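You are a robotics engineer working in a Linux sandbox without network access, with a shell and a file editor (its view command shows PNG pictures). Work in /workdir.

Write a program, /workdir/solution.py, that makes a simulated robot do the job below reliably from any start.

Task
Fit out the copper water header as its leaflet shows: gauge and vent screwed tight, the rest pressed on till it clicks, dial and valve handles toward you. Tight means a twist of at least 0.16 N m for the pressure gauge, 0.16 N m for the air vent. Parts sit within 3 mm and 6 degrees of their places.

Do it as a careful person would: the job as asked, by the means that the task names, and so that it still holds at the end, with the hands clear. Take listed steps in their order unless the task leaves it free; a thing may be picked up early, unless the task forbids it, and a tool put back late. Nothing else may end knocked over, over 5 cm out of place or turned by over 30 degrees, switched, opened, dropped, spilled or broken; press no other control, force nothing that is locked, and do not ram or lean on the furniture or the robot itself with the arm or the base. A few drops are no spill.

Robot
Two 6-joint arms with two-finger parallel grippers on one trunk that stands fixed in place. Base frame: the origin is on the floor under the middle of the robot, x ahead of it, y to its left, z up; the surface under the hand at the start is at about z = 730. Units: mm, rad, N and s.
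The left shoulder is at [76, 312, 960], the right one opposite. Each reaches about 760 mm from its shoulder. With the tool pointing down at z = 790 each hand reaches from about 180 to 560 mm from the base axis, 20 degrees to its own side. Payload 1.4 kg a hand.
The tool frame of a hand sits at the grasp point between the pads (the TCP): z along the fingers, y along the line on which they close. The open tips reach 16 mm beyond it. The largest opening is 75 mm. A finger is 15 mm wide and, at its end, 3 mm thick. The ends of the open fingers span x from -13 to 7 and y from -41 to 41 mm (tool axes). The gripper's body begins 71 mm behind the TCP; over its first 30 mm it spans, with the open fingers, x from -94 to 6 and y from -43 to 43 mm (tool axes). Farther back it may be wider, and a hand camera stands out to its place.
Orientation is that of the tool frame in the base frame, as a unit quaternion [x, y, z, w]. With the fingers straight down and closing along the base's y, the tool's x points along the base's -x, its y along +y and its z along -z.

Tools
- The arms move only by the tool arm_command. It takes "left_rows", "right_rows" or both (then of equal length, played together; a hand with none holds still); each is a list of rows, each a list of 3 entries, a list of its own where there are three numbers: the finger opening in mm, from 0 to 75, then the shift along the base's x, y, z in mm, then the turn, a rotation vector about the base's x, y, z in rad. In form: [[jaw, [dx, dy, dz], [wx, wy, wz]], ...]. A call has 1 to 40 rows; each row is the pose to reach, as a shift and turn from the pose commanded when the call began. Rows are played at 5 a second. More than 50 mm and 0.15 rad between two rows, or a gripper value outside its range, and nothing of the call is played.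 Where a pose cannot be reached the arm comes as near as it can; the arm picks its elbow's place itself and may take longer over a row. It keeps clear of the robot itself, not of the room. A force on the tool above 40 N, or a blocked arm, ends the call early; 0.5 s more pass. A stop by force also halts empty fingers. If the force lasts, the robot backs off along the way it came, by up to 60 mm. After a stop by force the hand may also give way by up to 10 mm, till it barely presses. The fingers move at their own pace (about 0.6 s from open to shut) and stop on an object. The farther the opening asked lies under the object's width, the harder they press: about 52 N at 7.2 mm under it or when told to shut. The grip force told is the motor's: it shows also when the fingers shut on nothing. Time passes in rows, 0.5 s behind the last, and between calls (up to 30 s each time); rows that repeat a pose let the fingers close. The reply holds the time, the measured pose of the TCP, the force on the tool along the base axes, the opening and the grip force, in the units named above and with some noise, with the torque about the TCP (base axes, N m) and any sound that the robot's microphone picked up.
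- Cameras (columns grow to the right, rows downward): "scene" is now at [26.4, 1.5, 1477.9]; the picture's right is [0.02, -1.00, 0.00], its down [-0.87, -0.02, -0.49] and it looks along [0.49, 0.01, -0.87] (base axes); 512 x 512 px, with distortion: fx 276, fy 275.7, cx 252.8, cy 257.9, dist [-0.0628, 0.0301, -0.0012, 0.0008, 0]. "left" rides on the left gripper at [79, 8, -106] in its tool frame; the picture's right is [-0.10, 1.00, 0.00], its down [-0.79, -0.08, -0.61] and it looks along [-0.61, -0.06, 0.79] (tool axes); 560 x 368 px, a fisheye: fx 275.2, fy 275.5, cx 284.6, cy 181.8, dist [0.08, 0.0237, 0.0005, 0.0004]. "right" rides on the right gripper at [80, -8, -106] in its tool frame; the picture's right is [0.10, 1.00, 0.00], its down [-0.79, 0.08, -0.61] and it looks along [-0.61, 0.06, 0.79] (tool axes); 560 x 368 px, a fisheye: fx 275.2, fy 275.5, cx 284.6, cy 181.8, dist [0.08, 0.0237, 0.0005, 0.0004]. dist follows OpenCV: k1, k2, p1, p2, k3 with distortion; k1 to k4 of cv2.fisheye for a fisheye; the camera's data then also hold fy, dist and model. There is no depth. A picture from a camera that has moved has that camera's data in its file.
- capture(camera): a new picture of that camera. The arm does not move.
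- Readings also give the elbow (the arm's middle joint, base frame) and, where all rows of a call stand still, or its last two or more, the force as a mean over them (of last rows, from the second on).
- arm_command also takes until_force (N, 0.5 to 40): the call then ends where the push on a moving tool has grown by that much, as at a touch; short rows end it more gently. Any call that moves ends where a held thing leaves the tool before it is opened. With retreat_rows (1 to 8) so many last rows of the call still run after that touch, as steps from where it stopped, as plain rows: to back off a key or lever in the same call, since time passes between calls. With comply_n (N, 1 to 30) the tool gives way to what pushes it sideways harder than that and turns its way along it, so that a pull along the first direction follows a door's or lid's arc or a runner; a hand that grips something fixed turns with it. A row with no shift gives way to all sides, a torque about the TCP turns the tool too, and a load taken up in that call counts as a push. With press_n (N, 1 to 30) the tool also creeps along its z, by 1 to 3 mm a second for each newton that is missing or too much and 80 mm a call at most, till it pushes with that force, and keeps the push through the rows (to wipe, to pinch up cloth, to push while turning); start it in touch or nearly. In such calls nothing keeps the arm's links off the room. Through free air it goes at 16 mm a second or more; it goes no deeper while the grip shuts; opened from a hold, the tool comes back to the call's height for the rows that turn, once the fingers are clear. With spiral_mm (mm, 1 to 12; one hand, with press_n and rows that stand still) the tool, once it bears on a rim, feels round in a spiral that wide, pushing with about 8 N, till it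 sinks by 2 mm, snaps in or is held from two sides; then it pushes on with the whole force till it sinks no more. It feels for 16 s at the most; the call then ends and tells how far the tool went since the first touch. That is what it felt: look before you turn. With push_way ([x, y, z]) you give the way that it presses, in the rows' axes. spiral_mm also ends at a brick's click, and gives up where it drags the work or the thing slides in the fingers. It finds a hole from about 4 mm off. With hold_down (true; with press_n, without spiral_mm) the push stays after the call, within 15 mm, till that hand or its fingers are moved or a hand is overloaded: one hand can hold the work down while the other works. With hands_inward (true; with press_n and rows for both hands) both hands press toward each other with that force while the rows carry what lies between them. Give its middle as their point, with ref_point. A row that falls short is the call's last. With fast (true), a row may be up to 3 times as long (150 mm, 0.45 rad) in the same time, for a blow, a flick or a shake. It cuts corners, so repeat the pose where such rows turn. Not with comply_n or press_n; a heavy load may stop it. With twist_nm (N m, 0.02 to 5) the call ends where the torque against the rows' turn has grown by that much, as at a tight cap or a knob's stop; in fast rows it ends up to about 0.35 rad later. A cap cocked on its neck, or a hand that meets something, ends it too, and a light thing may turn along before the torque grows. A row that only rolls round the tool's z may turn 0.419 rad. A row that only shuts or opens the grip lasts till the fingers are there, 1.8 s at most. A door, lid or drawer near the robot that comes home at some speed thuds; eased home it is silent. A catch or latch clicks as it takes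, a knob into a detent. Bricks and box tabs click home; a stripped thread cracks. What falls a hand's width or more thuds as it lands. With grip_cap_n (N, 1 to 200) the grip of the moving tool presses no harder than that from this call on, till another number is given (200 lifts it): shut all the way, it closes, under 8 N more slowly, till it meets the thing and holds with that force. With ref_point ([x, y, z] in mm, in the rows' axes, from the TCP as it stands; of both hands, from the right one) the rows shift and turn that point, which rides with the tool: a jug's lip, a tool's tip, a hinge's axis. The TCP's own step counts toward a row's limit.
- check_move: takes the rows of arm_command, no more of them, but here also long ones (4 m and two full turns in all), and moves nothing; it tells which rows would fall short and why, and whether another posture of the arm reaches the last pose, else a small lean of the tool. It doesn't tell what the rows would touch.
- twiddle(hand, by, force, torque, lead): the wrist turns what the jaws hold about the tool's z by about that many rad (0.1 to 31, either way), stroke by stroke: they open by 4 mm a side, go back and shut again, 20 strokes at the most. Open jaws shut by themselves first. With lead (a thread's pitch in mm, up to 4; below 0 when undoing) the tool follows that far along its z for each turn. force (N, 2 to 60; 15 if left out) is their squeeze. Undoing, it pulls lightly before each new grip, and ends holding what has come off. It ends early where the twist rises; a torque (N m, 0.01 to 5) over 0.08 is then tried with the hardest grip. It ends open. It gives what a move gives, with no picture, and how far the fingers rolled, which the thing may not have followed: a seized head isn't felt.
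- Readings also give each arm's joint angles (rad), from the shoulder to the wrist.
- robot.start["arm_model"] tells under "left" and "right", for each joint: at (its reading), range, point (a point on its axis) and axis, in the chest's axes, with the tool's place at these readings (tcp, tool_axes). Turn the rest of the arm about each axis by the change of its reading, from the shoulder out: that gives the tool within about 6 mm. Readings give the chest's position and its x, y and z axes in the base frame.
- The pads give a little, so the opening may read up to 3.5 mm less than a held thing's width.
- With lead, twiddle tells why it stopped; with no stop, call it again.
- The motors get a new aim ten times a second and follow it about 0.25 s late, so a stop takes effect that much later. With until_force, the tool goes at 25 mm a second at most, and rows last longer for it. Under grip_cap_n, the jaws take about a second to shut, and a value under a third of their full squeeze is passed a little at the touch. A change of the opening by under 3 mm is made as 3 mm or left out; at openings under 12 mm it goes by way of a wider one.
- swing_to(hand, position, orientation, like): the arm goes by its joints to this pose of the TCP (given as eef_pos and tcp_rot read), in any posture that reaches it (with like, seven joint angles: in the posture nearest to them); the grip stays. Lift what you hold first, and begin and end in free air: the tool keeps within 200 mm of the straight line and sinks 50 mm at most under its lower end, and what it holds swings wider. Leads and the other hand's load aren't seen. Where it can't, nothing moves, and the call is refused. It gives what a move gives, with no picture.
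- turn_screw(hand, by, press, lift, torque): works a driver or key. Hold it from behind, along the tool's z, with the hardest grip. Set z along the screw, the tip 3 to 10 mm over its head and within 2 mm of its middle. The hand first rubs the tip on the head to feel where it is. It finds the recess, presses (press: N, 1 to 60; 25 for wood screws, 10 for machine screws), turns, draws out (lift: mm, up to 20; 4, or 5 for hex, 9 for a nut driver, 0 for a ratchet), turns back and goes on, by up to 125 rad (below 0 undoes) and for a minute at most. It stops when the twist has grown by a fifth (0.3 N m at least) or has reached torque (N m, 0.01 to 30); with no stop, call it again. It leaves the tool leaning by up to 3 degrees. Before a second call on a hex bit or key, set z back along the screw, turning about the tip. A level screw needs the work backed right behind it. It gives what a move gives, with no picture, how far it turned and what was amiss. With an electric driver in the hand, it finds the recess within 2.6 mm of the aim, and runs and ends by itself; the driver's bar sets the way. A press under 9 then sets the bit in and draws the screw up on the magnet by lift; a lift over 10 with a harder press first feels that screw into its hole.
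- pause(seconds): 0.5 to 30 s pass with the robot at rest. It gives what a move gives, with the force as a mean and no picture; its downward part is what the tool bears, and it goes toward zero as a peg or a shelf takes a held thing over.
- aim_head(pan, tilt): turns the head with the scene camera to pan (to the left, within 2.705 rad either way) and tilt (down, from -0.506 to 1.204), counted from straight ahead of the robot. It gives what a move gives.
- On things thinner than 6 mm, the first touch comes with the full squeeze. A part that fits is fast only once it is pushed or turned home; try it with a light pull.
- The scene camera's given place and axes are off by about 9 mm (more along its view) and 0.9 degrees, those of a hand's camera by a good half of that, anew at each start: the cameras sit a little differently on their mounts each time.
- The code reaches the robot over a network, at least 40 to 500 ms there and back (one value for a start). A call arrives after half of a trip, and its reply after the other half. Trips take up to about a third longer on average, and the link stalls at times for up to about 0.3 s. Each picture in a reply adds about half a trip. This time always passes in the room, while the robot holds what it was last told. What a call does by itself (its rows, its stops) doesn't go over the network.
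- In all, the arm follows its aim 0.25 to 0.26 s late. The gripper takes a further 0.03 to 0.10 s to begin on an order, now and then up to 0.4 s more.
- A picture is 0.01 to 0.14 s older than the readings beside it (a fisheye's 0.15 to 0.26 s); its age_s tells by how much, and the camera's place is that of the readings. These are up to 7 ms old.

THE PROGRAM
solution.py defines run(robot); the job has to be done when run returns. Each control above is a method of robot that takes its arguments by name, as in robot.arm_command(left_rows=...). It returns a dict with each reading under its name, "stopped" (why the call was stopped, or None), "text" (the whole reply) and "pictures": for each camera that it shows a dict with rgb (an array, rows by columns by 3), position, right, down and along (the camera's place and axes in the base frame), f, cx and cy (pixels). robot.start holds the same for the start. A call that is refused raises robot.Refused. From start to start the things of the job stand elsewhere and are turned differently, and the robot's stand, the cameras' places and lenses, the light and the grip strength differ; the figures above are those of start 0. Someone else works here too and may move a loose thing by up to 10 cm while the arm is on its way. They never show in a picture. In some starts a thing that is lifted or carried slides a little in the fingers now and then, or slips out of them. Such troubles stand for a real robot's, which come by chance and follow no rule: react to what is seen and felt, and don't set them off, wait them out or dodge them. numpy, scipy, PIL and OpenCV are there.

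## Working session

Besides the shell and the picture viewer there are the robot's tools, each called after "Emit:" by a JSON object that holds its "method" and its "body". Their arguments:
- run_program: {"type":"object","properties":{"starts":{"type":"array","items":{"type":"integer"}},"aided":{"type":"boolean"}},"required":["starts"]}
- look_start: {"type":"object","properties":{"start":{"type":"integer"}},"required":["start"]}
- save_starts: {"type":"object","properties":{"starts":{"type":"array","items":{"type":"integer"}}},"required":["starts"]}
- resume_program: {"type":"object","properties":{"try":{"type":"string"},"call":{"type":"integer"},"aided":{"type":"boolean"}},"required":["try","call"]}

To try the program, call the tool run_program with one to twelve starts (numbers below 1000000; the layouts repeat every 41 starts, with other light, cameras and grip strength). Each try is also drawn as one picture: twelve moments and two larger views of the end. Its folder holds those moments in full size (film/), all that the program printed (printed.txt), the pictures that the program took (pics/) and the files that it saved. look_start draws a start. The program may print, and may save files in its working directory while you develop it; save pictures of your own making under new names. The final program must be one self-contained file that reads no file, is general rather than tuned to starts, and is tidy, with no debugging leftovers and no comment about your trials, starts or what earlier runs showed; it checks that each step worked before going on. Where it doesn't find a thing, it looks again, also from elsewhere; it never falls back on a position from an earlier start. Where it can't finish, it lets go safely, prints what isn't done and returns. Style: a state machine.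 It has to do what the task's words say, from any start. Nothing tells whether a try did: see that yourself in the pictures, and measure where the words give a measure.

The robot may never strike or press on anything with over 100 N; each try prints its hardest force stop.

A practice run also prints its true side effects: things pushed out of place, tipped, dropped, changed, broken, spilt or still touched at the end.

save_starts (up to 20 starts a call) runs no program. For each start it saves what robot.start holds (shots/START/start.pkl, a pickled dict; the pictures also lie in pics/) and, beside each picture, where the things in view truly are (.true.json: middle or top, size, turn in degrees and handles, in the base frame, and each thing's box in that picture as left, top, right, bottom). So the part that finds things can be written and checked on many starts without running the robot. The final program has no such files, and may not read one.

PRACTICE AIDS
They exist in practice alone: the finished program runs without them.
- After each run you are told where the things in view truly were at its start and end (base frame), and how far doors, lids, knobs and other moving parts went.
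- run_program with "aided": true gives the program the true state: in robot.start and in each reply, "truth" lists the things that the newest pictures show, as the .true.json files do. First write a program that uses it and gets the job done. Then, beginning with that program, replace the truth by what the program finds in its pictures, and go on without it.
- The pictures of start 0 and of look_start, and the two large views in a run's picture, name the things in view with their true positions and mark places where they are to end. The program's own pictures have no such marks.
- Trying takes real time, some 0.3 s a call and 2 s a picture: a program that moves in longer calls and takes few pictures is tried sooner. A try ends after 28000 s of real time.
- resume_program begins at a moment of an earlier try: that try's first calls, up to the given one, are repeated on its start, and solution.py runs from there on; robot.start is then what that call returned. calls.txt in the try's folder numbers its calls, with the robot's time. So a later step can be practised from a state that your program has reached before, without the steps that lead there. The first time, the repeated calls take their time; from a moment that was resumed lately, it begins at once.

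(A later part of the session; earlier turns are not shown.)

```bash
cd /workdir && cat src/h_grasps.py src/i_hands.py
```

```text
# --------------------------------------------------------------------------
# Grasps, and the hand-overs by way of the bench that bring a part to its place.
# --------------------------------------------------------------------------

PLAY = 13.0  # mm by which the fingers open wider than the part
# Where the usual way to close in on a part fails: with less play, or askew, so that the fingers swing the part round.
SHIFTS = [(7, 0)] + [(play, side * skew * DEG) for play, skew in ((17, 11), (24, 23), (38, 38)) for side in (1, -1)]


def circle(count):
    return np.arange(count) * 2 * np.pi / count


def lying(height, roll=0.0):
    """A part on its side, with its axis along x at this height."""
    return pose([0, 0, height]) @ spin(EY, np.pi / 2) @ spin(EZ, roll)


class Kind:
    """A kind of part: its shape, how it rests, and the tool's poses in its frame that hold it.

    A hold is (frame, azimuths, width, pad): the pad's point (x, z) goes to the frame's origin, and the
    fingers close across the frame's z.  Plain holds serve for all; makeshifts only fetch a part.
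    The entry is how far above its place the part first meets what takes it."""

    def __init__(self, name, shape, length, entry, rests, holds, makeshifts):
        self.name, self.shape, self.entry = name, shape, entry
        self.threaded, self.round = name in ("vent", "gauge"), name in ("vent", "cap", "pipe")
        self.twins = spin(EZ, circle(32 if self.round else 1))
        self.middle = np.array([0, 0, length / 2])
        self.rests = np.array([pose(-apply(T, self.middle) * [1, 1, 0]) @ T for T in [np.eye(4)] + rests])
        points, found = shape.surface(1.5)[0].astype(np.float32), []
        for plain, group in ((True, holds), (False, makeshifts)):
            for frame, azimuths, width, (x, z) in group:
                for G in frame @ tool_axes(*grid(azimuths, circle(48 if plain else 96))) @ pose([-x, 0, -z]):
                    contact = self._contact(apply(inv(G).astype(np.float32), points), width)
                    if contact > (10 if plain else 6):
                        found.append((G, width, plain, 4 / contact + (0 if plain else 1 + max(z - 9, 0) / 2)))
        self.grasps, self.widths, self.plain, self.flaws = map(np.array, zip(*found))

    @staticmethod
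    def _contact(points, width):
        """The length along which the pads bear on the part, or 0 if anything else is in their way."""
        x, y, z = points[:, 0], np.abs(points[:, 1]), points[:, 2]
        inset = np.minimum(np.minimum(FINGER_TIP - z, FINGER_FRONT - x), x - np.interp(z, FINGER_Z, FINGER_BACK))
        bearing = points[(inset > 0) & (y > width / 2 - 1.5) & (z > -12)]
        if len(bearing) < 6 or z.min() < -54 or (y[inset > -2] > width / 2 + 0.5).any():
            return 0.0
        return np.hypot(np.ptp(bearing[:, 0]), np.ptp(bearing[:, 2]))

    def load(self, grasp):
        """Balls in the tool's frame that cover the part."""
        points = apply(inv(grasp), self.shape.surface(8)[0])
        return np.column_stack([points, np.full(len(points), 0.5)])

    def awkwardness(self, grasps):
        """What it costs to set the part on with these grasps: the hand is to be steep and to see its foot and handle."""
        lean = angle_between(grasps[:, :3, 2], -EZ)
        sight = angle_between(apply(grasps, CAMERA) - self.middle, EZ)
        costs = lean ** 2 / 2 + 6 * (lean > 49 * DEG) + 2.5 * np.maximum(45 * DEG - sight, 0)
        costs += (self.name == "valve") * 0.3 * heading(apply(grasps, CAMERA)) ** 2
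        return np.where((sight > 24 * DEG) & (lean < 80 * DEG), costs, np.inf)

    def turned(self, rest, count):
        """A rest in so many headings, or in one if they are all alike."""
        return spin(EZ, circle(1 if self.round and abs(rest[2, 2]) > 0.9 else count)) @ rest


@lru_cache(None)
def kind_of(name):
    def at(height, axis=EZ):
        return pose([0, 0, height], frame_along(axis, EZ if axis is EX else EX))

    def inverted(length):
        return pose([0, 0, length]) @ spin(EY, np.pi)

    def by_ends(length):
        return pose([0, 0, length / 2]) @ spin(EX, np.pi / 2)

    deep, tip, shallow, edge = (-2.0, -2.0), (1.7, 8.5), (1.7, 10.5), (1.7, 12.0)
    one = [0.0]
    if name == "valve":
        return Kind(name, valve_shape(RED), 64, 21, [lying(13, 67.5 * DEG), lying(13, -67.5 * DEG), inverted(64)],
                    [(at(5), circle(16), 26, tip), (at(58.5), circle(16), 26, tip), (at(55), circle(16), 26, deep)],
                    [(at(z), circle(32), 26, pad) for z in (4, 60) for pad in (shallow, edge)]
                    + [(by_ends(64), one, 64, pad) for pad in (tip, (1.7, 14.0), (1.7, 18.0))])
    if name == "cap":
        return Kind(name, cap_shape(), 30, 21, [lying(13), inverted(30)], [(at(z), one, 26, tip) for z in (15, 19)],
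                    [(at(z), one, 26, pad) for z in (15, 24) for pad in (tip, edge)]
                    + [(by_ends(30), one, 30, pad) for pad in (tip, edge)])
    if name == "pipe":
        return Kind(name, pipe_shape(RED), 90, 22, [lying(7.7)],
                    [(at(z), one, 15.5, pad) for z in (60, 76) for pad in (shallow, deep)],
                    [(at(z), one, 15.5, edge) for z in (15, 45, 75)])
    if name == "vent":
        return Kind(name, vent_shape(), 72, 10, [lying(16)], [(at(46), one, 31.8, pad) for pad in ((1.7, 6.0), deep)],
                    [(at(z), one, 31.8, pad) for z in (33, 54) for pad in (tip, shallow)]
                    + [(at(z), one, 20.5, pad) for z in (10, 14) for pad in (tip, shallow)])
    case, faces = pose([0, 0, 51], frame_along(EX, EZ)), [np.pi / 2, -np.pi / 2]
    return Kind(name, gauge_shape(), 75, 10, [lying(11), lying(11, np.pi)],
                [(at(51), [0, np.pi], 47.8, pad) for pad in (shallow, (0.0, 5.0))] + [(at(57), faces, 22, (0.0, 2.0))],
                [(case, circle(32), 47.8, pad) for pad in (shallow, (1.7, 15.0), (1.7, 19.0))]
                + [(at(51), faces, 22, (1.7, z)) for z in (10, 25)]
                + [(at(z), circle(16), 20.5, pad) for z in (11, 16) for pad in (tip, shallow)])


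def jaw_for(width, play=PLAY):
    """The opening with which the fingers pass over a part."""
    return min(width + play, OPEN)


def skewed(tools, skew, part_pose):
    """Tool poses turned about their fingertips, such that a lying part will swing or a standing one tip."""
    axes = unit(np.cross(tools[..., :3, 1], EZ)) if abs(part_pose[2, 2]) > 0.9 else EZ
    tips = pose(apply(tools, [1.7, 0, 8.5]))
    return tips @ pose(R=turn(skew * axes)) @ inv(tips) @ tools


def tool_costs(arm, room, T, jaw, lift=30, slack=0.0):
    """What it costs to stand at the tool poses T and to rise from them by lift; inf where it can't be done."""
    costs = np.full(len(T), np.inf)
    lowest = apply(T, [[85, 0, -116], [-78, 0, -80]])[..., 2].min(-1)
    k = np.flatnonzero((T[:, 2, 2] < 0.2 + slack / 20) & (np.abs(T[:, 2, 1]) < 0.6) & (lowest > BENCH_Z + 23 - slack))
    (q, ok), (high, ok_high) = arm.solve(T[k]), arm.solve(raised(T[k], lift))
    ok = np.minimum(ok, ok_high) + slack / 100
    good = (ok > 0.025) & (np.abs(q - high).max(-1) < 1)
    k, q, high, ok = k[good], q[good], high[good], ok[good]
    for some in np.array_split(np.arange(len(k)), len(k) // 1500 + 1) if len(k) else ():
        gap = room.clearance(arm, q[some], jaw) + slack
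        near = (gap > 0.5) & (T[k[some], 0, 3] < 400)
        gap[near] = np.minimum(gap[near], 10 * (body_gap(arm.side, high[some[near]], jaw) + slack))
        costs[k[some]] = np.where(gap > 0.5, 4 / (np.abs(gap) + 0.5) + 0.05 / ok[some], np.inf)
    return costs + 4 * np.abs(T[:, 2, 1])


def hold_costs(arm, room, kind, poses, grasps, jaws, lift=30, slack=0.0, skew=0.0):
    """For the part at each pose and each grasp: the cost, and the tool's pose (a round part offers many)."""
    T = (poses[:, None] @ kind.twins)[:, :, None] @ grasps
    T, costs = skewed(T, skew, poses[0]) if skew else T, np.full(T.shape[:3], np.inf)
    for jaw in set(jaws):
        k = jaws == jaw
        costs[:, :, k] = tool_costs(arm, room, T[:, :, k].reshape(-1, 4, 4), jaw, lift, slack).reshape(-1, T.shape[1], k.sum())
    best = costs.argmin(1)
    return costs.min(1), np.take_along_axis(T, best[:, None, :, None, None], 1)[:, 0]


def kind_costs(arm, room, kind, poses, chosen, lift=30, play=PLAY, skew=0.0):
    """hold_costs for some of the kind's own grasps, with their flaws."""
    jaws = np.array([jaw_for(width, play) for width in kind.widths[chosen]])
    costs, tools = hold_costs(arm, room, kind, poses, kind.grasps[chosen], jaws, lift, 0, skew)
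    return costs + kind.flaws[chosen] + 2 * (play != PLAY) + 8 * abs(skew), tools


class Route:
    """The carries that bring a part to its place, by way of rests on the bench where need be.

    With no place to go to yet (an errand), the part has to be put down on a steady rest."""

    def __init__(self, arms, room, kind, place, spots, errand=False):
        self.arms, self.room, self.kind, self.place, self.spots, self.errand = arms, room, kind, place, spots, errand
        rests = np.vstack([kind.turned(rest, 16) for rest in kind.rests if rest[2, 2] > -0.9])
        self.rests = (pose(spots)[:, None] @ rests).reshape(-1, 4, 4)
        upright = self.rests[:, 2, 2] > 0.9
        self.tolls = 1.5 + 1.0 * (kind.round & ~upright)
        self.shaky = upright & (kind.name not in ("valve", "cap"))
        self.table = {side: np.full((len(self.rests), len(kind.grasps)), np.nan, np.float32) for side in arms}
        awkward = np.where(kind.plain, kind.awkwardness(kind.grasps), np.inf)
        usable, self.finals, self.levels = np.isfinite(awkward), {}, []
        for side, arm in arms.items():
            self.finals[side] = awkward.copy()
            self.finals[side][usable] += kind_costs(arm, room, kind, place[None], usable, kind.entry + 24)[0][0]

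    def _costs(self, side, rows, columns):
        """The table of each rest's cost for each grasp, worked out as far as it is asked for."""
        rows, columns, table = np.flatnonzero(rows), np.flatnonzero(columns), self.table[side]
        unknown = np.isnan(table[np.ix_(rows, columns)])
        rows, columns = rows[unknown.any(1)], columns[unknown.any(0)]
        count = min(len(rows), len(rows) * len(columns) * len(self.kind.twins) // 40000 + 1)
        for some in np.array_split(rows, count) if len(rows) else ():
            table[np.ix_(some, columns)] = kind_costs(self.arms[side], self.room, self.kind, self.rests[some], columns)[0]
        return np.nan_to_num(table, nan=np.inf, posinf=np.inf)

    def _remaining(self, depth):
        """For each rest, the cost of going on from it with at most so many more put-downs."""
        while len(self.levels) <= depth:
            ahead = dict(self.finals)
            for side in self.arms if self.levels else ():
                onward = self._costs(side, np.isfinite(self.levels[-1]), self.kind.plain) + self.levels[-1][:, None]
                ahead[side] = np.minimum(ahead[side], onward.min(0))
            self.levels.append(self.tolls + np.min(
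                [(self._costs(s, self.tolls > 0, np.isfinite(ahead[s])) + ahead[s]).min(1) for s in self.arms], 0))
        return np.where(self.errand & self.shaky, np.inf, self.levels[depth])

    def first(self, picks):
        """Given each arm's cost of each grasp: the best route's cost, and the arm and grasp that begin it."""
        totals = {side: picks[side] + (np.inf if self.errand else self.finals[side]) for side in self.arms}
        for depth in range(3 if len(self.rests) else 0):
            if min(t.min() for t in totals.values()) < (5, 9, np.inf)[depth]:
                break
            left = self._remaining(depth)
            for side in self.arms:
                onward = self._costs(side, np.isfinite(left), np.isfinite(picks[side])) + left[:, None]
                totals[side] = np.minimum(totals[side], picks[side] + onward.min(0))
        side = min(totals, key=lambda s: totals[s].min())
        return totals[side].min(), side, totals[side].argmin()

    def goal(self, side, grasp, jaw, may_set_on):
        """Where the part, as it is held now, goes next: its pose there, and whether that is its place."""
        def costs_at(poses, lift=30):
            costs, tools = hold_costs(self.arms[side], self.room, self.kind, poses, grasp[None], np.array([jaw]), lift, 2)
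            return costs[:, 0], tools[:, 0] @ inv(grasp)

        options = []
        if may_set_on and not self.errand:
            costs, poses = costs_at(self.place[None], self.kind.entry + 24)
            options.append((costs[0] + self.kind.awkwardness(grasp[None])[0], poses[0], True))
        if len(self.rests) and (self.levels or not options or not np.isfinite(options[0][0])):
            costs, poses = costs_at(self.rests)
            costs = costs + np.minimum(self._remaining(max(len(self.levels) - 1, 0)), 30 + 9 * self.shaky)
            options.append((costs.min(), poses[costs.argmin()], False))
            # If it fits no rest, it is laid down as flat as the hand can bring it.
            T = tool_axes(*grid(circle(12), np.arange(-30, 91, 15) * DEG)) @ inv(grasp)
            T = pose(-apply(T, self.kind.middle) * [1, 1, 0]) @ T
            T = pose(np.outer(-apply(T, self.kind.shape.surface(4)[0])[..., 2].min(1), EZ)) @ T
            T = (pose(self.spots)[:, None] @ T).reshape(-1, 4, 4)
            costs = tool_costs(self.arms[side], self.room, T @ grasp, jaw) + 40 + (apply(T, self.kind.middle)[:, 2] - BENCH_Z)
            options.append((costs.min(), T[costs.argmin()], False))
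        cost, goal, final = min(options, key=lambda option: option[0], default=(np.inf, None, False))
        return (goal, final) if np.isfinite(cost) else (None, False)


def turning_tool(centre, azimuth, lean):
    """The tool with which a threaded part is turned, its pads at centre."""
    return pose(centre) @ tool_axes(azimuth, lean) @ pose([0, 0, -2])


def stroke_range(arm, room, centre, jaw):
    """The cost, the tool's lean and its first and last azimuth for the best clockwise strokes round an upright axis."""
    azimuths, best = heading(centre - shoulder(arm.side)) + np.arange(120, -121, -4) * DEG, (np.inf, 0, 0, 0)
    for lean in np.arange(0, 57, 7) * DEG:
        q, ok = arm.solve(turning_tool(centre, azimuths, lean))
        ok = np.minimum(ok, arm.solve(turning_tool(centre + 8 * EZ, azimuths, lean))[1])
        good = np.concatenate([[0], (ok > 0.06) & (room.clearance(arm, q, jaw) > 4), [0]])
        for first, end in np.flatnonzero(np.diff(good)).reshape(-1, 2):
            span = azimuths[first] - azimuths[end - 1]
            if span > 91 * DEG:
                wanted = (184 if span > 183 * DEG else 92) * DEG
                middle = (azimuths[first] + azimuths[end - 1]) / 2
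                best = min(best, (np.pi / wanted + 3 * lean - 0.3 * span, lean, middle + wanted / 2, middle - wanted / 2))
    return best


def pushing_tools(point):
    """Tool poses in which the lowest corner of the shut fingertips is at a point."""
    T = tool_axes(*grid(circle(36), np.arange(12, 56, 6) * DEG))
    return pose(point) @ T @ pose([1.5 - FINGER_FRONT, 0, -FINGER_TIP])
# --------------------------------------------------------------------------
# A hand: its moves, its grip and its camera.
# --------------------------------------------------------------------------

PARKED = np.array([-1.65, -0.1, 1.75, 1.3, np.pi / 2, 0.0])
NO_LOAD = np.empty((0, 4))
TOUCH, BUMP, PRESS_LIMIT = 7.0, 11.0, 33.0  # N upward on the tool
FLEX = 0.35  # mm that the reading sinks beyond the tool for each N


class Trouble(Exception):
    """A step didn't work out; the text tells how."""


class Hand:
    """Poses here are true ones, as far as the arm's geometry is known, unless they are called readings.

    The aim is the reading at which the arm would be free of strain."""

    def __init__(self, robot, side):
        self.robot, self.side, self.arm = robot, side, Arm(side)
        self.q = self.part = self.grasp = self.taken = None
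        self.clicked, self.sure = False, 0.0
        self.read(robot.start)
        self.aim, self.jaw = self.reading, min(self.width, OPEN)
        mount = inv(self.reading) @ stated_pose(robot.start["pictures"][side])
        self.fingers = Thing(finger_shape(self.width), inv(mount), spread_of(4.5, 0.4 * DEG))

    def read(self, reply):
        side, before = self.side, self.q
        axes = forward(side, np.delete(reply[side + "_joint angles"], 2))[:3, :3]
        self.reading = pose(reply[side + "_eef_pos"], axes)
        self.q = inverse(side, self.reading)[0]
        self.width = reply[side + "_grip_width"]
        self.force, self.moment = np.array(reply[side + "_force"]), np.array(reply[side + "_moment"])
        self.clicked |= any(sound in str(reply.get("heard")) for sound in ("snap", "click"))
        if before is not None:
            self.arm.moved(np.abs(self.q - before).max())

    @property
    def tool(self):
        return self.arm.tool(self.q)

    @property
    def level(self):
        """The height that the tool would read if it bore no load."""
        return self.reading[2, 3] + FLEX * self.force[2]

    @property
    def mount(self):
        return inv(self.fingers.pose)

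    @property
    def held(self):
        """The pose of the part in the fingers."""
        return self.tool @ inv(self.grasp)

    @property
    def load(self):
        return self.part.kind.load(self.grasp) if self.part else NO_LOAD

    # ---- rows

    def play(self, readings, **options):
        """Sends the aim through these readings; tells whether it got to the last one without a stop."""
        readings = np.vstack([line(a, b, 46, 0.14) for a, b in zip([self.aim, *readings], readings)])
        while len(readings):
            moves = difference(readings[:40], self.aim, self.aim[:3, 3])
            count = max(1, int(np.cumprod(np.linalg.norm(moves[:, 3:], axis=1) < 2.6).sum()))
            rows = [[float(self.jaw), m[:3].tolist(), m[3:].tolist()] for m in moves[:count]]
            reply = self.robot.arm_command(**{self.side + "_rows": rows}, **options)
            self.read(reply)
            self.aim, readings = readings[count - 1], readings[count:]
            stopped = reply["stopped"] or any("out of reach" in key for key in reply)
            if stopped:
                strain = lag(self.side, self.q, self.reading[:3, 3], self.force, self.moment)
                self.aim = forward(self.side, self.q - strain)
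            if self.part and self.jaw == 0 and self.width < 6:
                part, self.part = self.part, None
                part.pose = self.held
                part.lose()
                raise Trouble("the %s slipped out of the fingers" % part.name)
            if stopped:
                return False
        return True

    def run(self, readings):
        if not self.play(np.array(readings)):
            raise Trouble("the %s hand was stopped" % self.side)

    def readings_for(self, poses):
        q, room = self.arm.solve(poses)
        if room.min() < -0.01:
            raise Trouble("a pose is out of the %s arm's reach" % self.side)
        return forward(self.side, q)

    def grip(self, jaw):
        self.jaw = jaw
        self.play(np.array([self.aim] * 2))

    # ---- moves through free air

    def glide(self, goal, step=12.0):
        """Goes straight to a pose, so many mm a row."""
        self.aim = self.reading
        self.run(self.readings_for(np.array([*line(self.tool, goal, step, step / 200), goal])))
        if abs(self.force[2]) > BUMP:
            raise Trouble("the %s hand met something" % self.side)

    def settle(self, goal, tolerance, step=12.0):
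        """Glides on, against the joints' friction, till the readings put the tool at the goal."""
        for _ in range(5):
            self.glide(goal, step)
            miss = goal[:3, 3] - self.tool[:3, 3]
            if np.linalg.norm(miss * [1, 1, 0.7]) < tolerance:
                break

    def travel(self, room, goal, jaw=None):
        """Goes to a posture, or a pose, by a free way, and sets the opening on it."""
        q = goal if goal.ndim == 1 else inverse(self.side, self.readings_for(goal))[0]
        jaw = self.jaw if jaw is None else jaw
        opening = self.width if self.part else max(jaw, self.jaw)
        for margin in (18, 9, 4):
            corners = plan_path(self.arm, room, self.q, q, opening, self.load, margin)
            if corners:
                break
        else:
            raise Trouble("no free way was found for the %s arm" % self.side)
        legs = [between(self.side, a, b, 22 if self.part else 36) for a, b in zip([self.q] + corners, corners)]
        self.jaw, self.aim = jaw, self.reading
        self.run(forward(self.side, np.vstack(legs + [q] * 2)))

    def way_out(self, room, start, jaw):
        """The best straight way, up to 45 mm long, on which the open fingers leave a pose or come to it."""
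        back, front, steps = -start[:3, 2], start[:3, 0], np.array([7, 15, 28, 45])
        ways = unit(np.array([back + EZ, back, EZ, back + front, EZ + front / 2, EZ - front / 2]))
        q, ok = self.arm.solve(pose(ways[:, None] * steps[:, None]) @ start)
        gaps = np.minimum.accumulate(np.where(ok > 0.01, room.clearance(self.arm, q, jaw), -99), 1)[:, 2:]
        way, length = np.unravel_index(np.argmax(np.minimum(gaps, 3) + [0, 1.5]), gaps.shape)
        return ways[way] * steps[2 + length]

    def headroom(self, room):
        """How far the hand itself can sink."""
        q, ok = self.arm.solve(pose(np.outer(-np.arange(2, 300, 2), EZ)) @ self.tool)
        return 2 * np.cumprod((ok > 0) & (room.clearance(self.arm, q, self.width) > 1)).sum()

    # ---- moves in touch with something

    def push(self, move, centre=None):
        """Moves the aim by a [shift, turn], wherever the tool has got to."""
        centre = self.aim[:3, 3] if centre is None else centre + self.reading[:3, 3] - self.tool[:3, 3]
        self.run([nudge(move[:3], move[3:], centre) @ self.aim] * 2)

    def relax(self):
        self.play(np.array([*line(self.aim, self.reading, 8, 0.05), self.reading]))

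    def sink(self, depth, step=4.0, touch=np.inf):
        """Lowers the tool on its plumb line by a depth, or till it bears a force; tells whether it bears that."""
        start, count = self.tool, max(1, int(np.ceil(depth / step)))
        for _ in range(count):
            if self.force[2] > touch or self.clicked:
                return True
            drift = difference(start, self.tool, self.tool[:3, 3])
            self.push(np.array([*np.clip(0.8 * drift[:2], -1.2, 1.2), -depth / count, *(0.5 * drift[3:])]))
        return self.force[2] > touch or self.clicked

    def dither(self, radius):
        """Rubs the tool round in a widening spiral and comes back to its middle."""
        share = np.sqrt(np.arange(1, 25) / 24)
        shifts = radius * share[:, None] * (turn(np.outer(6 * np.pi * share, EZ)) @ EX)
        self.run([*(pose(shifts) @ self.aim), self.aim])

    def bear_down(self, plumb, point, force):
        """Pushes straight down at a point with this force, while the tool keeps to a reading's plumb line.

        The wrist is far softer than the arm: a mere shift of the aim would push sideways too."""
        q = inverse(self.side, raised(plumb, self.level - FLEX * force - plumb[2, 3]))[0]
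        strain = lag(self.side, q, point, force * EZ)
        aims = q - strain * np.array([[1, 1, 1, share, share, share] for share in np.linspace(1, 0, 9)])
        free = (np.minimum(aims - JOINT_LOW, JOINT_HIGH - aims).min(1) > 0.03) & (body_gap(self.side, aims, 30) > 8)
        aim = forward(self.side, aims[free.argmax() if free.any() else -1])
        return self.play(np.array([*line(self.aim, aim, 12, 0.06), aim]))

    def press(self, point, way):
        """Pushes down at a point, harder and harder, till something clicks or the tool has gone a way."""
        plumb, point = self.reading, point + self.reading[:3, 3] - self.tool[:3, 3]
        floor, force = self.level - way, 6.0
        for _ in range(18):
            force = min(max(self.force[2] + 2.5, force + 1.5), PRESS_LIMIT)
            if self.clicked or self.level < floor or not self.bear_down(plumb, point, force):
                break
        for force in (max(self.force[2] / 2, 4), 3, 0):
            self.bear_down(plumb, point, force)
        return self.clicked

    def stroke(self, poses, torque=None):
        """Runs through the poses of a stroke; tells whether it ended before the torque had grown by so much."""
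        readings = self.readings_for(poses)[[*range(len(poses)), -1]]
        if torque:
            return self.play(readings, twist_nm=torque)
        self.run(readings)
        return True

    # ---- the camera

    def view(self):
        """A new picture at the pose that the readings give it; open fingers tell how the camera sits."""
        view = View(self.robot.capture(camera=self.side)["pictures"][self.side], np.eye(4))
        fingers = self.fingers
        fingers.shape = finger_shape(round(self.width, 1))
        if not self.part and self.width > 55 and fingers.spread[0, 0] > 0.02:
            reaches = (24, 16, 10, 6, 3, 2, 2) if fingers.spread[0, 0] > 4 else (3, 2)
            fingers.spread = refine([view], [fingers], [fingers], reaches)[0] + spread_of(0.1, 0.03 * DEG)
        view.pose, view.spread, view.pivot = self.tool @ self.mount, self.arm.doubt(self.q), fingers.pose[:3, 3]
        view.riders = [Thing(fingers.shape, fingers.pose)]
        if self.part:
            view.riders.append(Thing(self.part.shape, fingers.pose @ inv(self.grasp)))
        return view
```

```bash
cd /workdir && cat src/j_workplace.py
```

```text
# --------------------------------------------------------------------------
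# The workplace: what is known of it, and the looks that keep this up to date.
# --------------------------------------------------------------------------

VALVES = {"orange": (ORANGE, -75), "white": (WHITE, -25), "blue": (BLUE, 75), "red": (RED, 125)}
RACK_HOLES = pose([[x, 285, 6] for x in (-95, -45, 5, 55)])
FIRM = spread_of(0.01, 1e-4)


class Part(Thing):
    """A part of the kit: the materials that give it away, its step on the leaflet and its place on the header.

    It has no pose while it isn't known where it is.  It is seated once it stands on its place, fast once it has
    clicked or is tight, and fitted once it also faces the right way."""

    def __init__(self, name, shape, keys, step, y, z, base=None):
        super().__init__(shape, None)
        self.name, self.kind, self.keys, self.step, self.base = name, kind_of(name.split()[-1]), keys, step, base
        self.place, self.last = pose([0, y, z]) @ spin(EZ, np.pi), None
        self.seated = self.fast = self.fitted = False
        self.efforts = self.searches = self.presses = 0
        self.turned, self.shunned = 0.0, []

    @property
    def captive(self):
        return self.fast or self.turned > 0

    def lay(self, T, spread):
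        """Takes this pose; if it is near one of the part's rests, the part is taken to lie just so on the bench."""
        if self.kind.name == "pipe" and T[2, 2] < -0.5:
            T = T @ pose(2 * self.kind.middle) @ spin(EX, np.pi)
        middle = apply(T, self.kind.middle)
        for rest in self.kind.rests:
            up = rest[2, :3]
            if self.kind.round:
                up = np.append(unit(T[2, :2]) * np.hypot(*up[:2]), up[2])
            rise = BENCH_Z + apply(rest, self.kind.middle)[2] - middle[2]
            if angle_between(up, T[2, :3]) < 5 * DEG and abs(rise) < 2.5:
                T = nudge(rise * EZ, np.cross(T[:3, :3] @ up, EZ), middle) @ T
                spread = np.linalg.inv(np.linalg.inv(spread) + np.diag(np.array([0, 0, 2, 60, 60, 0]) ** 2))
        self.pose, self.spread = T, spread

    def lose(self):
        self.last = self.last if self.pose is None else self.centre
        self.pose, self.seated, self.fitted = None, False, False

    def motion(self, start, end):
        """The motion from one of its poses to another; a round part's spin about its axis is left out."""
        if not self.kind.round:
            return end @ inv(start)
        middle = apply(start, self.kind.middle)
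        swing = unit(np.cross(start[:3, 2], end[:3, 2])) * angle_between(start[:3, 2], end[:3, 2])
        return nudge(apply(end, self.kind.middle) - middle, swing, middle)

    def miss(self, T, goal):
        """The [shift of its lower end, turn] that brings the part from T to a goal."""
        return difference(self.motion(T, goal) @ T, T, T[:3, 3])


def kit():
    """The parts in the order of the leaflet's steps."""
    valves = [Part(c + " valve", valve_shape(key), [key], 3, y, 60) for c, (key, y) in VALVES.items()]
    pipes = [Part(c + " pipe", pipe_shape(key), [key], 4, y, 102, valve)
             for (c, (key, y)), valve in zip(VALVES.items(), valves)]
    return [Part("pressure gauge", gauge_shape(), [BLACK, DIAL], 1, 190, 55),
            Part("air vent", vent_shape(), [BRASS], 1, -190, 55),
            Part("outer stop cap", cap_shape(), [BRASS], 2, -125, 60),
            Part("inner stop cap", cap_shape(), [BRASS], 2, 25, 60)] + valves + pipes


class Workplace:
    """The header is the anchor: once found it stays put, and the arms' errors take up the rest."""

    def __init__(self, robot):
        self.robot = robot
        self.hands = {side: Hand(robot, side) for side in SIGN}
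        self.parts, self.fixed = kit(), [Thing(PLATE, np.eye(4))]
        self.header = self.leaflet = None
        self.hand = self.hands["left"]  # The one that moved last.

    def place(self, part):
        return self.header.pose @ part.place

    def twist(self, part):
        """How far a part has yet to turn about the upright to face as it should."""
        return 0.0 if part.kind.round else wrap(heading(self.place(part)[:3, 0]) - heading(part.pose[:3, 0]))

    def seat(self, part):
        """Notes whether a part stands on its place.

        A thread ends whole turns from where it began, so a dial has to face the right way from the start."""
        x, y, z = part.pose[:3, 3] - self.place(part)[:3, 3]
        part.seated = np.hypot(x, y) < 6 and -5 < z < part.kind.entry - 2 and part.pose[2, 2] > np.cos(8 * DEG)
        if part.kind.threaded and not part.captive and abs(self.twist(part)) > 3.5 * DEG:
            part.seated = False
        if not part.seated:
            part.fast, part.turned, part.presses = False, 0.0, 0

    def scene(self, without=None):
        held = [hand.part for hand in self.hands.values()]
        return self.fixed + [p for p in self.parts if p.pose is not None and p is not without and p not in held]

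    def room(self, without=None, more=()):
        if self.header is None:
            return Room(self.fixed)
        return Room([*self.scene(without)[1:], Thing(OTHER_KIT, self.header.pose), *more], self.header.pose)

    def take(self, side):
        """Parks the arms, all but the one on this side, and gives the hand to work with."""
        for hand in sorted(self.hands.values(), key=lambda h: h.q[0]):
            if hand.side != side and np.abs(hand.q - PARKED).max() > 0.1:
                self.hand = hand
                hand.travel(self.room(), PARKED)
        self.hand = self.hands.get(side, self.hand)
        return self.hand

    def spots(self, room, count=5):
        """Free places on the bench before the header that the arms reach well."""
        x, y = grid(np.arange(-165, -70, 15), np.arange(-260, 241, 20))
        points = apply(self.header.pose, np.stack([x, y, 0 * x + 15], 1))
        free = room.gaps(points, 45.0)
        strain = np.stack([np.abs(np.linalg.norm((points - shoulder(s))[:, :2], axis=1) - 400) for s in SIGN], 1)
        costs = strain.min(1) + 0.4 * strain.max(1) - 4 * free + 1.5 * np.maximum(-120 - x, 0)
        costs, spots = np.where(free > 0, costs, np.inf), []
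        while len(spots) < count and np.isfinite(costs.min()):
            spots.append(points[costs.argmin()] - 15 * EZ)
            costs[np.linalg.norm(points - points[costs.argmin()], axis=1) < 75] = np.inf
        return np.reshape(spots, (-1, 3))

    # ---- the fixed things

    def head_view(self, pan, tilt=0.95):
        self.robot.aim_head(pan=float(pan), tilt=tilt)
        picture = self.robot.capture(camera="scene")["pictures"]["scene"]
        return View(picture, stated_pose(picture), spread_of(6, 0.6 * DEG))

    def spot_header(self, view):
        """The header as a head picture shows it, or None."""
        copper = (view.shares[..., COPPER] > 128).astype(np.uint8)
        count, blobs = cv2.connectedComponents(cv2.dilate(copper, np.ones((7, 7))))
        sizes = np.bincount(blobs[copper > 0], minlength=count)
        for blob in [b for b in np.argsort(-sizes)[:3] if sizes[b] > 150]:
            points = view.on_level(np.argwhere((blobs == blob) & (copper > 0))[:, ::-1], BENCH_Z + 45)[:, :2]
            middle = points.mean(0)
            across = np.linalg.eigh(np.cov(points.T))[1][:, 0]
            T = pose([*middle, BENCH_Z]) @ spin(EZ, heading(across * np.sign(across @ middle)))
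            T = search(lambda poses, k: view.match(HEADER, poses, 7, 8 / (k + 1)), T, T[:3, 3],
                       spread_of([10, 30, 0.01], [1e-4, 1e-4, 2 * DEG], T))[0]
            header = Thing(HEADER, T, spread_of([20, 20, 0.01], [1e-4, 1e-4, 3 * DEG]))
            refine([view], [header], [header, view], (3, 2, 2))
            share, area = view.agreement([header], header)
            if share > 0.6 and area > 9000:
                return header
        return None

    def anchor(self, header, view):
        """Settles the header and its surroundings; the leaflet stands somewhere behind it."""
        header.spread = FIRM
        x, y, yaw = grid(np.arange(100, 300, 15), np.arange(-280, 260, 15), np.arange(-20, 21, 5) * DEG)
        poses = header.pose @ pose(np.stack([x, y, 0 * x], 1)) @ spin(EZ, yaw)
        self.header, self.leaflet = header, Thing(LEAFLET, poses[view.match(LEAFLET, poses, 24, 10).argmax()])
        self.fixed += [header, Thing(TIMBER, header.pose), self.leaflet]
        self.fit_leaflet([view], (8, 5, 3, 2))

    def fit_leaflet(self, views, reaches):
        self.leaflet.spread = spread_of([12, 12, 0.01], [1e-4, 1e-4, 4 * DEG])
        refine(views, self.scene(), [self.leaflet], reaches)
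        self.leaflet.spread = None

    # ---- looks with a hand's camera

    def look(self, hand, target=None, strained=False):
        """Takes a picture and corrects the arm, the held part and the loose parts in sight by it.

        A strained arm bends, so nothing is learnt about it then."""
        view, scene = hand.view(), self.scene()
        view.spread = view.spread + strained * spread_of(3, 0.8 * DEG)
        sighted = [p for p in scene if p in self.parts and view.lens.inside(view.pixels(p.centre), -30)]
        sighted.sort(key=lambda p: (p is not target, np.linalg.norm(p.centre - view.eye)))
        loose = [p for p in sighted if not p.fitted][:4]
        expected = [thing.pose for thing in [view] + loose]

        def score(poses, k):
            return sum(view.match(t.shape, expected[0] @ inv(poses) @ t.pose, 8, 9 / (k + 1))
                       for t in [self.header, *sighted])

        for wide in (np.trace(view.spread[3:, 3:]) > (1.2 * DEG) ** 2, True):
            for thing, T in zip([view] + loose, expected):
                thing.pose = T
            if wide:
                view.expect([])
                view.pose = search(score, view.pose, view.centre, 1.5 * view.spread + spread_of(2, DEG), 200, 7, 8)[0]
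            spreads = refine([view], scene, [view] + loose, (7, 4, 3, 2, 2), expected)
            sure, length = np.array([support(view, scene, t) for t in [self.header] + sighted[:1]]).T
            view.sure = sure @ length / (length.sum() + 1)
            if wide or view.sure > 0.55:
                break
        if view.sure < 0.3:
            for thing, T in zip([view] + loose, expected):
                thing.pose = T
        else:
            for part, spread in zip(loose, spreads[1:]):
                part.spread = spread + spread_of(0.5, 0.5 * DEG)
            if not strained:
                hand.arm.learn(hand.q, view.pose @ inv(hand.mount), spreads[0])
        if hand.part:
            self.fit_load(hand, view, scene)
        if view.sure > 0.4 or target:
            self.confirm([p for p in sighted if p is target or not p.seated], view, target)
        return view

    def fit_load(self, hand, view, scene):
        """Finds how the held part sits in the fingers; it may have slid along the pads or swung between them."""
        part, tool, view.riders = hand.part, view.pose @ inv(hand.mount), view.riders[:1]
        lever = np.eye(6)
        lever[:3, 3:] = np.cross(apply(tool @ inv(hand.taken), part.shape.centre) - tool[:3, 3], np.eye(3))

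        def fit(start, expected, slide, swing):
            own = spread_of(0.01, [1e-4, 1e-4, 3 * DEG], expected)
            load = Thing(part.shape, start, lever @ spread_of([slide, 0.4, slide], [DEG, swing, DEG], tool) @ lever.T + own)
            refine([view], scene + [load], [load], (4, 3, 2, 2), [expected])
            return support(view, scene + [load], load)[0], load.pose

        def cover(poses, k):
            """Counts pixels, not the part's area: else a pose farther off would always fit as well."""
            far = np.linalg.norm(apply(poses, part.shape.centre) - view.eye, axis=1)
            return view.match(part.shape, poses, 3.5, 4 / (k + 1)) * (140 / far) ** 2

        sure, T = fit(tool @ inv(hand.grasp), tool @ inv(hand.taken), 0.8, 1.5 * DEG)
        if sure < 0.6:
            view.expect(scene)
            wide = spread_of([5, 0.5, 5], [2 * DEG, 12 * DEG, 2 * DEG], tool) + spread_of(0.01, [1e-4, 1e-4, 8 * DEG], T)
            slid = search(cover, T, tool[:3, 3], wide, pull=3)[0]
            surer, slid = fit(slid, slid, 3, 6 * DEG)
            if surer > max(sure + 0.2, 0.55) and cover(np.array([T, slid]), 4).argmax():
                sure, T, hand.taken = surer, slid, inv(slid) @ tool
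        part.pose, hand.grasp, hand.sure = T, inv(T) @ tool, sure

    def confirm(self, parts, view, target):
        """Parts that the picture doesn't show where they were are looked for nearby."""
        scene, gone = self.scene(), []
        for part in parts:
            share, area = view.agreement(scene, part)
            if part is target and not part.captive:
                gone += [part] * bool(area > 250 and share + support(view, scene, part)[0] < 1.05)
            elif area > 400 and share < 0.25 and np.linalg.norm(part.centre - view.eye) < 400:
                gone.append(part)
        for part in gone:
            part.lose()
        for part in gone:
            self.find(part, [view], part.last, 130)

    def vantage(self, hand, room, target, distance, used, frontal):
        """The cost and the posture of the best look at a point, from above or from the front; used eyes are shunned."""
        arm, ahead = hand.arm, heading(target - shoulder(hand.side))
        azimuth, tilt, roll, aim, far = grid(ahead + np.arange(-3, 4) * 0.35, np.arange(-30, 41, 10) * DEG,
                                             [-1.2, -0.6, 0, 0.6, 1.2], np.array([16, 28]) * DEG, [0.85, 1, 1.25])
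        T = tool_axes(azimuth, tilt, roll)
        ray = (T[:, :3, :3] @ np.stack([-np.sin(aim), 0 * aim, np.cos(aim)], 1)[..., None])[..., 0]
        eye = target - ray * (far * distance)[:, None]
        T[:, :3, 3] = eye - T[:, :3, :3] @ hand.mount[:3, 3]
        q, ok = arm.solve(T)
        cost = (2 + 6 * frontal) * angle_between(ray, frontal * self.header.pose[:3, 0] - EZ) ** 2
        cost += 3 * np.abs(far - 1) + 0.5 * np.abs(roll) + 0.02 / np.abs(ok)
        cost += 0.3 * np.abs(azimuth - ahead) + 0.3 * np.abs(q - hand.q).max(1)
        cost += sum(3 * np.exp(-(angle_between(eye - target, e - target) / 0.4) ** 2) for e in used)
        k = np.flatnonzero((ok > 0.05) & (T[:, 2, 3] > BENCH_Z + 100))
        k = k[np.argsort(cost[k])[:300]]
        k = k[room.clearance(arm, q[k], OPEN) > 22] if len(k) else k
        for i in k[:30]:
            if cast(self.fixed, eye[i], ray[i:i + 1])[0][0] > far[i] * distance - 30:
                return cost[i], q[i]
        return np.inf, None

    def look_at(self, target, used=(), sides=tuple(SIGN), distance=290.0, frontal=False):
        """The views, one or none, of a point by whichever hand can look at it best."""
        room = self.room()
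        options = {side: self.vantage(self.hands[side], room, target, distance, used, frontal) for side in sides}
        side = min(sides, key=lambda s: options[s][0] + frontal * (s != self.hand.side))
        if options[side][1] is None:
            return []
        hand = self.take(side)
        hand.travel(room, options[side][1], OPEN)
        return [self.look(hand)]

    def sweep(self, used=()):
        """Views of the whole bench round the header."""
        views = []
        for side, sign in SIGN.items():
            for x, y in ((0, 60), (-140, 90), (-140, 270), (90, 270), (110, 90)):
                views += self.look_at(apply(self.header.pose, [x, sign * y, 15]), used, (side,) if x == 0 else tuple(SIGN))
        return views

    # ---- finding loose parts

    def homes(self, part):
        """Poses in which a part is held upright: on its place, if it was last seen there, and in the pipes' rack."""
        place, homes = self.place(part), []
        if part.last is not None and np.linalg.norm(part.last - apply(place, part.shape.centre)) < 30:
            rise, twist = grid(np.linspace(0, part.kind.entry / 2, 3), circle(1 if part.kind.round else 12))
            homes.append(pose(np.outer(rise, EZ)) @ place @ spin(EZ, twist))
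        return homes + [self.header.pose @ RACK_HOLES] * (part.kind.name == "pipe")

    def clues(self, part, views, near, radius):
        """The part's homes, and a few points near which the pictures show its materials."""
        x, y = np.arange(BENCH_LOW[0] - 12, 270, 6.0), np.arange(BENCH_LOW[1] - 12, 380, 6.0)
        found = []
        for height, trust in ((15, 1.0), (45, 0.8), (70, 0.6)):
            points = apply(self.header.pose, np.stack(grid(x, y, [height]), 1))
            total, weight = np.zeros(len(points)), 1.0
            for view in views:
                local = apply(inv(view.pose), points)
                votes = [view.votes(local, key, 7) for key in part.keys]
                _, seen, far = votes[0]
                closeness = np.minimum(300 / far, 1.5) * seen
                total, weight = total + closeness * sum(np.maximum(v[0] + 0.3, 0) for v in votes), weight + closeness
            total = total / weight * (near is None or np.linalg.norm((points - near)[:, :2], axis=1) < radius)
            peaks = total == cv2.dilate(total.reshape(len(x), len(y)), np.ones((7, 7))).ravel()
            found += [(total[i] * trust, points[i]) for i in np.flatnonzero(peaks & (total > 0.05))]
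        clues = []
        for _, point in sorted(found, key=lambda f: -f[0]):
            if all(np.linalg.norm((point - c)[:2]) > 30 for c in clues):
                clues.append(point)
        return [apply(poses, part.kind.middle).mean(0) for poses in self.homes(part)] + clues[:5]

    def guesses(self, part, clue, odd):
        """Groups of poses to try near a clue: the part's usual rests, or any odd way of lying."""
        shape, kind = part.shape, part.kind
        if odd:
            groups = np.split(pose(R=Rotation.random(480, 1).as_matrix()), 4)
        else:
            groups = [half for rest in kind.rests for half in np.array_split(kind.turned(rest, 20), 2) if len(half)]
        shifts = pose(np.stack(grid(*[np.arange(-2, 3) * (11 if odd else 9)] * 2, [0]), 1) + [*clue[:2], BENCH_Z])
        for i, T in enumerate(groups):
            lowest = apply(T, shape.surface(5)[0])[..., 2].min(1)
            rise = -lowest if i < 3 else np.maximum(14 - lowest, clue[2] - BENCH_Z - apply(T, shape.centre)[:, 2])
            T = pose(-apply(T, shape.centre) * [1, 1, 0] + np.outer(rise * odd, EZ)) @ T
            yield (shifts[:, None] @ T).reshape(-1, 4, 4)
        for poses in self.homes(part):
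            if not odd and np.linalg.norm(apply(poses, kind.middle) - clue, axis=1).min() < 60:
                yield poses

    def polish(self, part, views, room, T, spread):
        """The part fitted to the pictures from a first guess, and its score."""
        shape, scene = part.shape, self.scene(part)
        points, homes = shape.surface(7)[0], np.vstack([self.place(part)[None], *self.homes(part)])[:, :3, 3]

        def score(poses, k):
            p = apply(poses, points)
            gap = np.minimum(room.gaps(p, 0.0), p[..., 2] - BENCH_Z).min(1)
            gap = gap * (np.linalg.norm(poses[:, None, :3, 3] - homes, axis=2).min(1) > 6)
            votes = sum(v.match(shape, poses, 5 if k < 3 else 3.5, 4 / (k + 1)) for v in views)
            return votes / len(views) - 25 * np.maximum(np.abs(gap - 0.5) - 2, 0)

        thing = Thing(shape, search(score, T, apply(T, shape.centre), spread, 70, 5, 2)[0], spread)
        thing.spread = refine(views, scene + [thing], [thing], (3, 2, 2))[0] + spread_of(1, 1.5 * DEG)
        return score(thing.pose[None], 6)[0], thing

    def find(self, part, views, near=None, radius=170.0):
        """Looks for a lost part in some pictures, anywhere or near a point, and tells whether it is there."""
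        scene, room, options = self.scene(), self.room(), []
        flat, loose = spread_of([4, 4, 0.4], np.array([1, 1, 8]) * DEG), spread_of(4, 12 * DEG)
        for view in views:
            view.expect(scene)
        for clue in self.clues(part, views, near, radius):
            seeing = [v for v in views if v.votes(apply(inv(v.pose), clue[None]), 0, 7)[1][0]
                      and v.lens.inside(v.pixels(clue), 15) and lookup(v.shares, v.pixels(clue), ROBOT) < 0.5]
            seeing = sorted(seeing, key=lambda v: np.linalg.norm(v.eye - clue))[:3]

            def best_of(groups, count):
                scores = [sum(v.match(part.shape, poses, 8, 4) for v in seeing) for poses in groups]
                ranked = sorted(zip(scores, groups), key=lambda pair: -pair[0].max())
                return [poses[s.argmax()] for s, poses in ranked[:count] if s.max() > 0]

            def quality(thing):
                edges = np.array([support(v, scene + [thing], thing) for v in seeing])
                faces = np.array([v.agreement(scene + [thing], thing) for v in seeing])
                return min(edges.prod(1).sum() / (edges[:, 1].sum() + 10), faces.prod(1).sum() / (faces[:, 1].sum() + 50))

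            starts = best_of(list(self.guesses(part, clue, False)), 4) if seeing else []
            if not starts:
                continue
            value, thing = max((self.polish(part, seeing, room, T, flat) for T in starts), key=lambda fit: fit[0])
            starts = [thing.pose]
            if quality(thing) < 0.8:
                starts += best_of(list(self.guesses(part, clue, True)), 3)
            fits = [self.polish(part, seeing, room, T, loose) for T in starts]
            value, thing = max(fits + [(1.04 * value, thing)], key=lambda fit: fit[0])
            options.append((quality(thing), thing))
            if options[-1][0] > 0.75:
                break
        for view in views:
            view.expect(None)
        best, thing = max(options, key=lambda option: option[0], default=(0, None))
        if best > 0.5:
            part.lay(thing.pose, thing.spread)
            self.seat(part)
        return part.pose is not None
```

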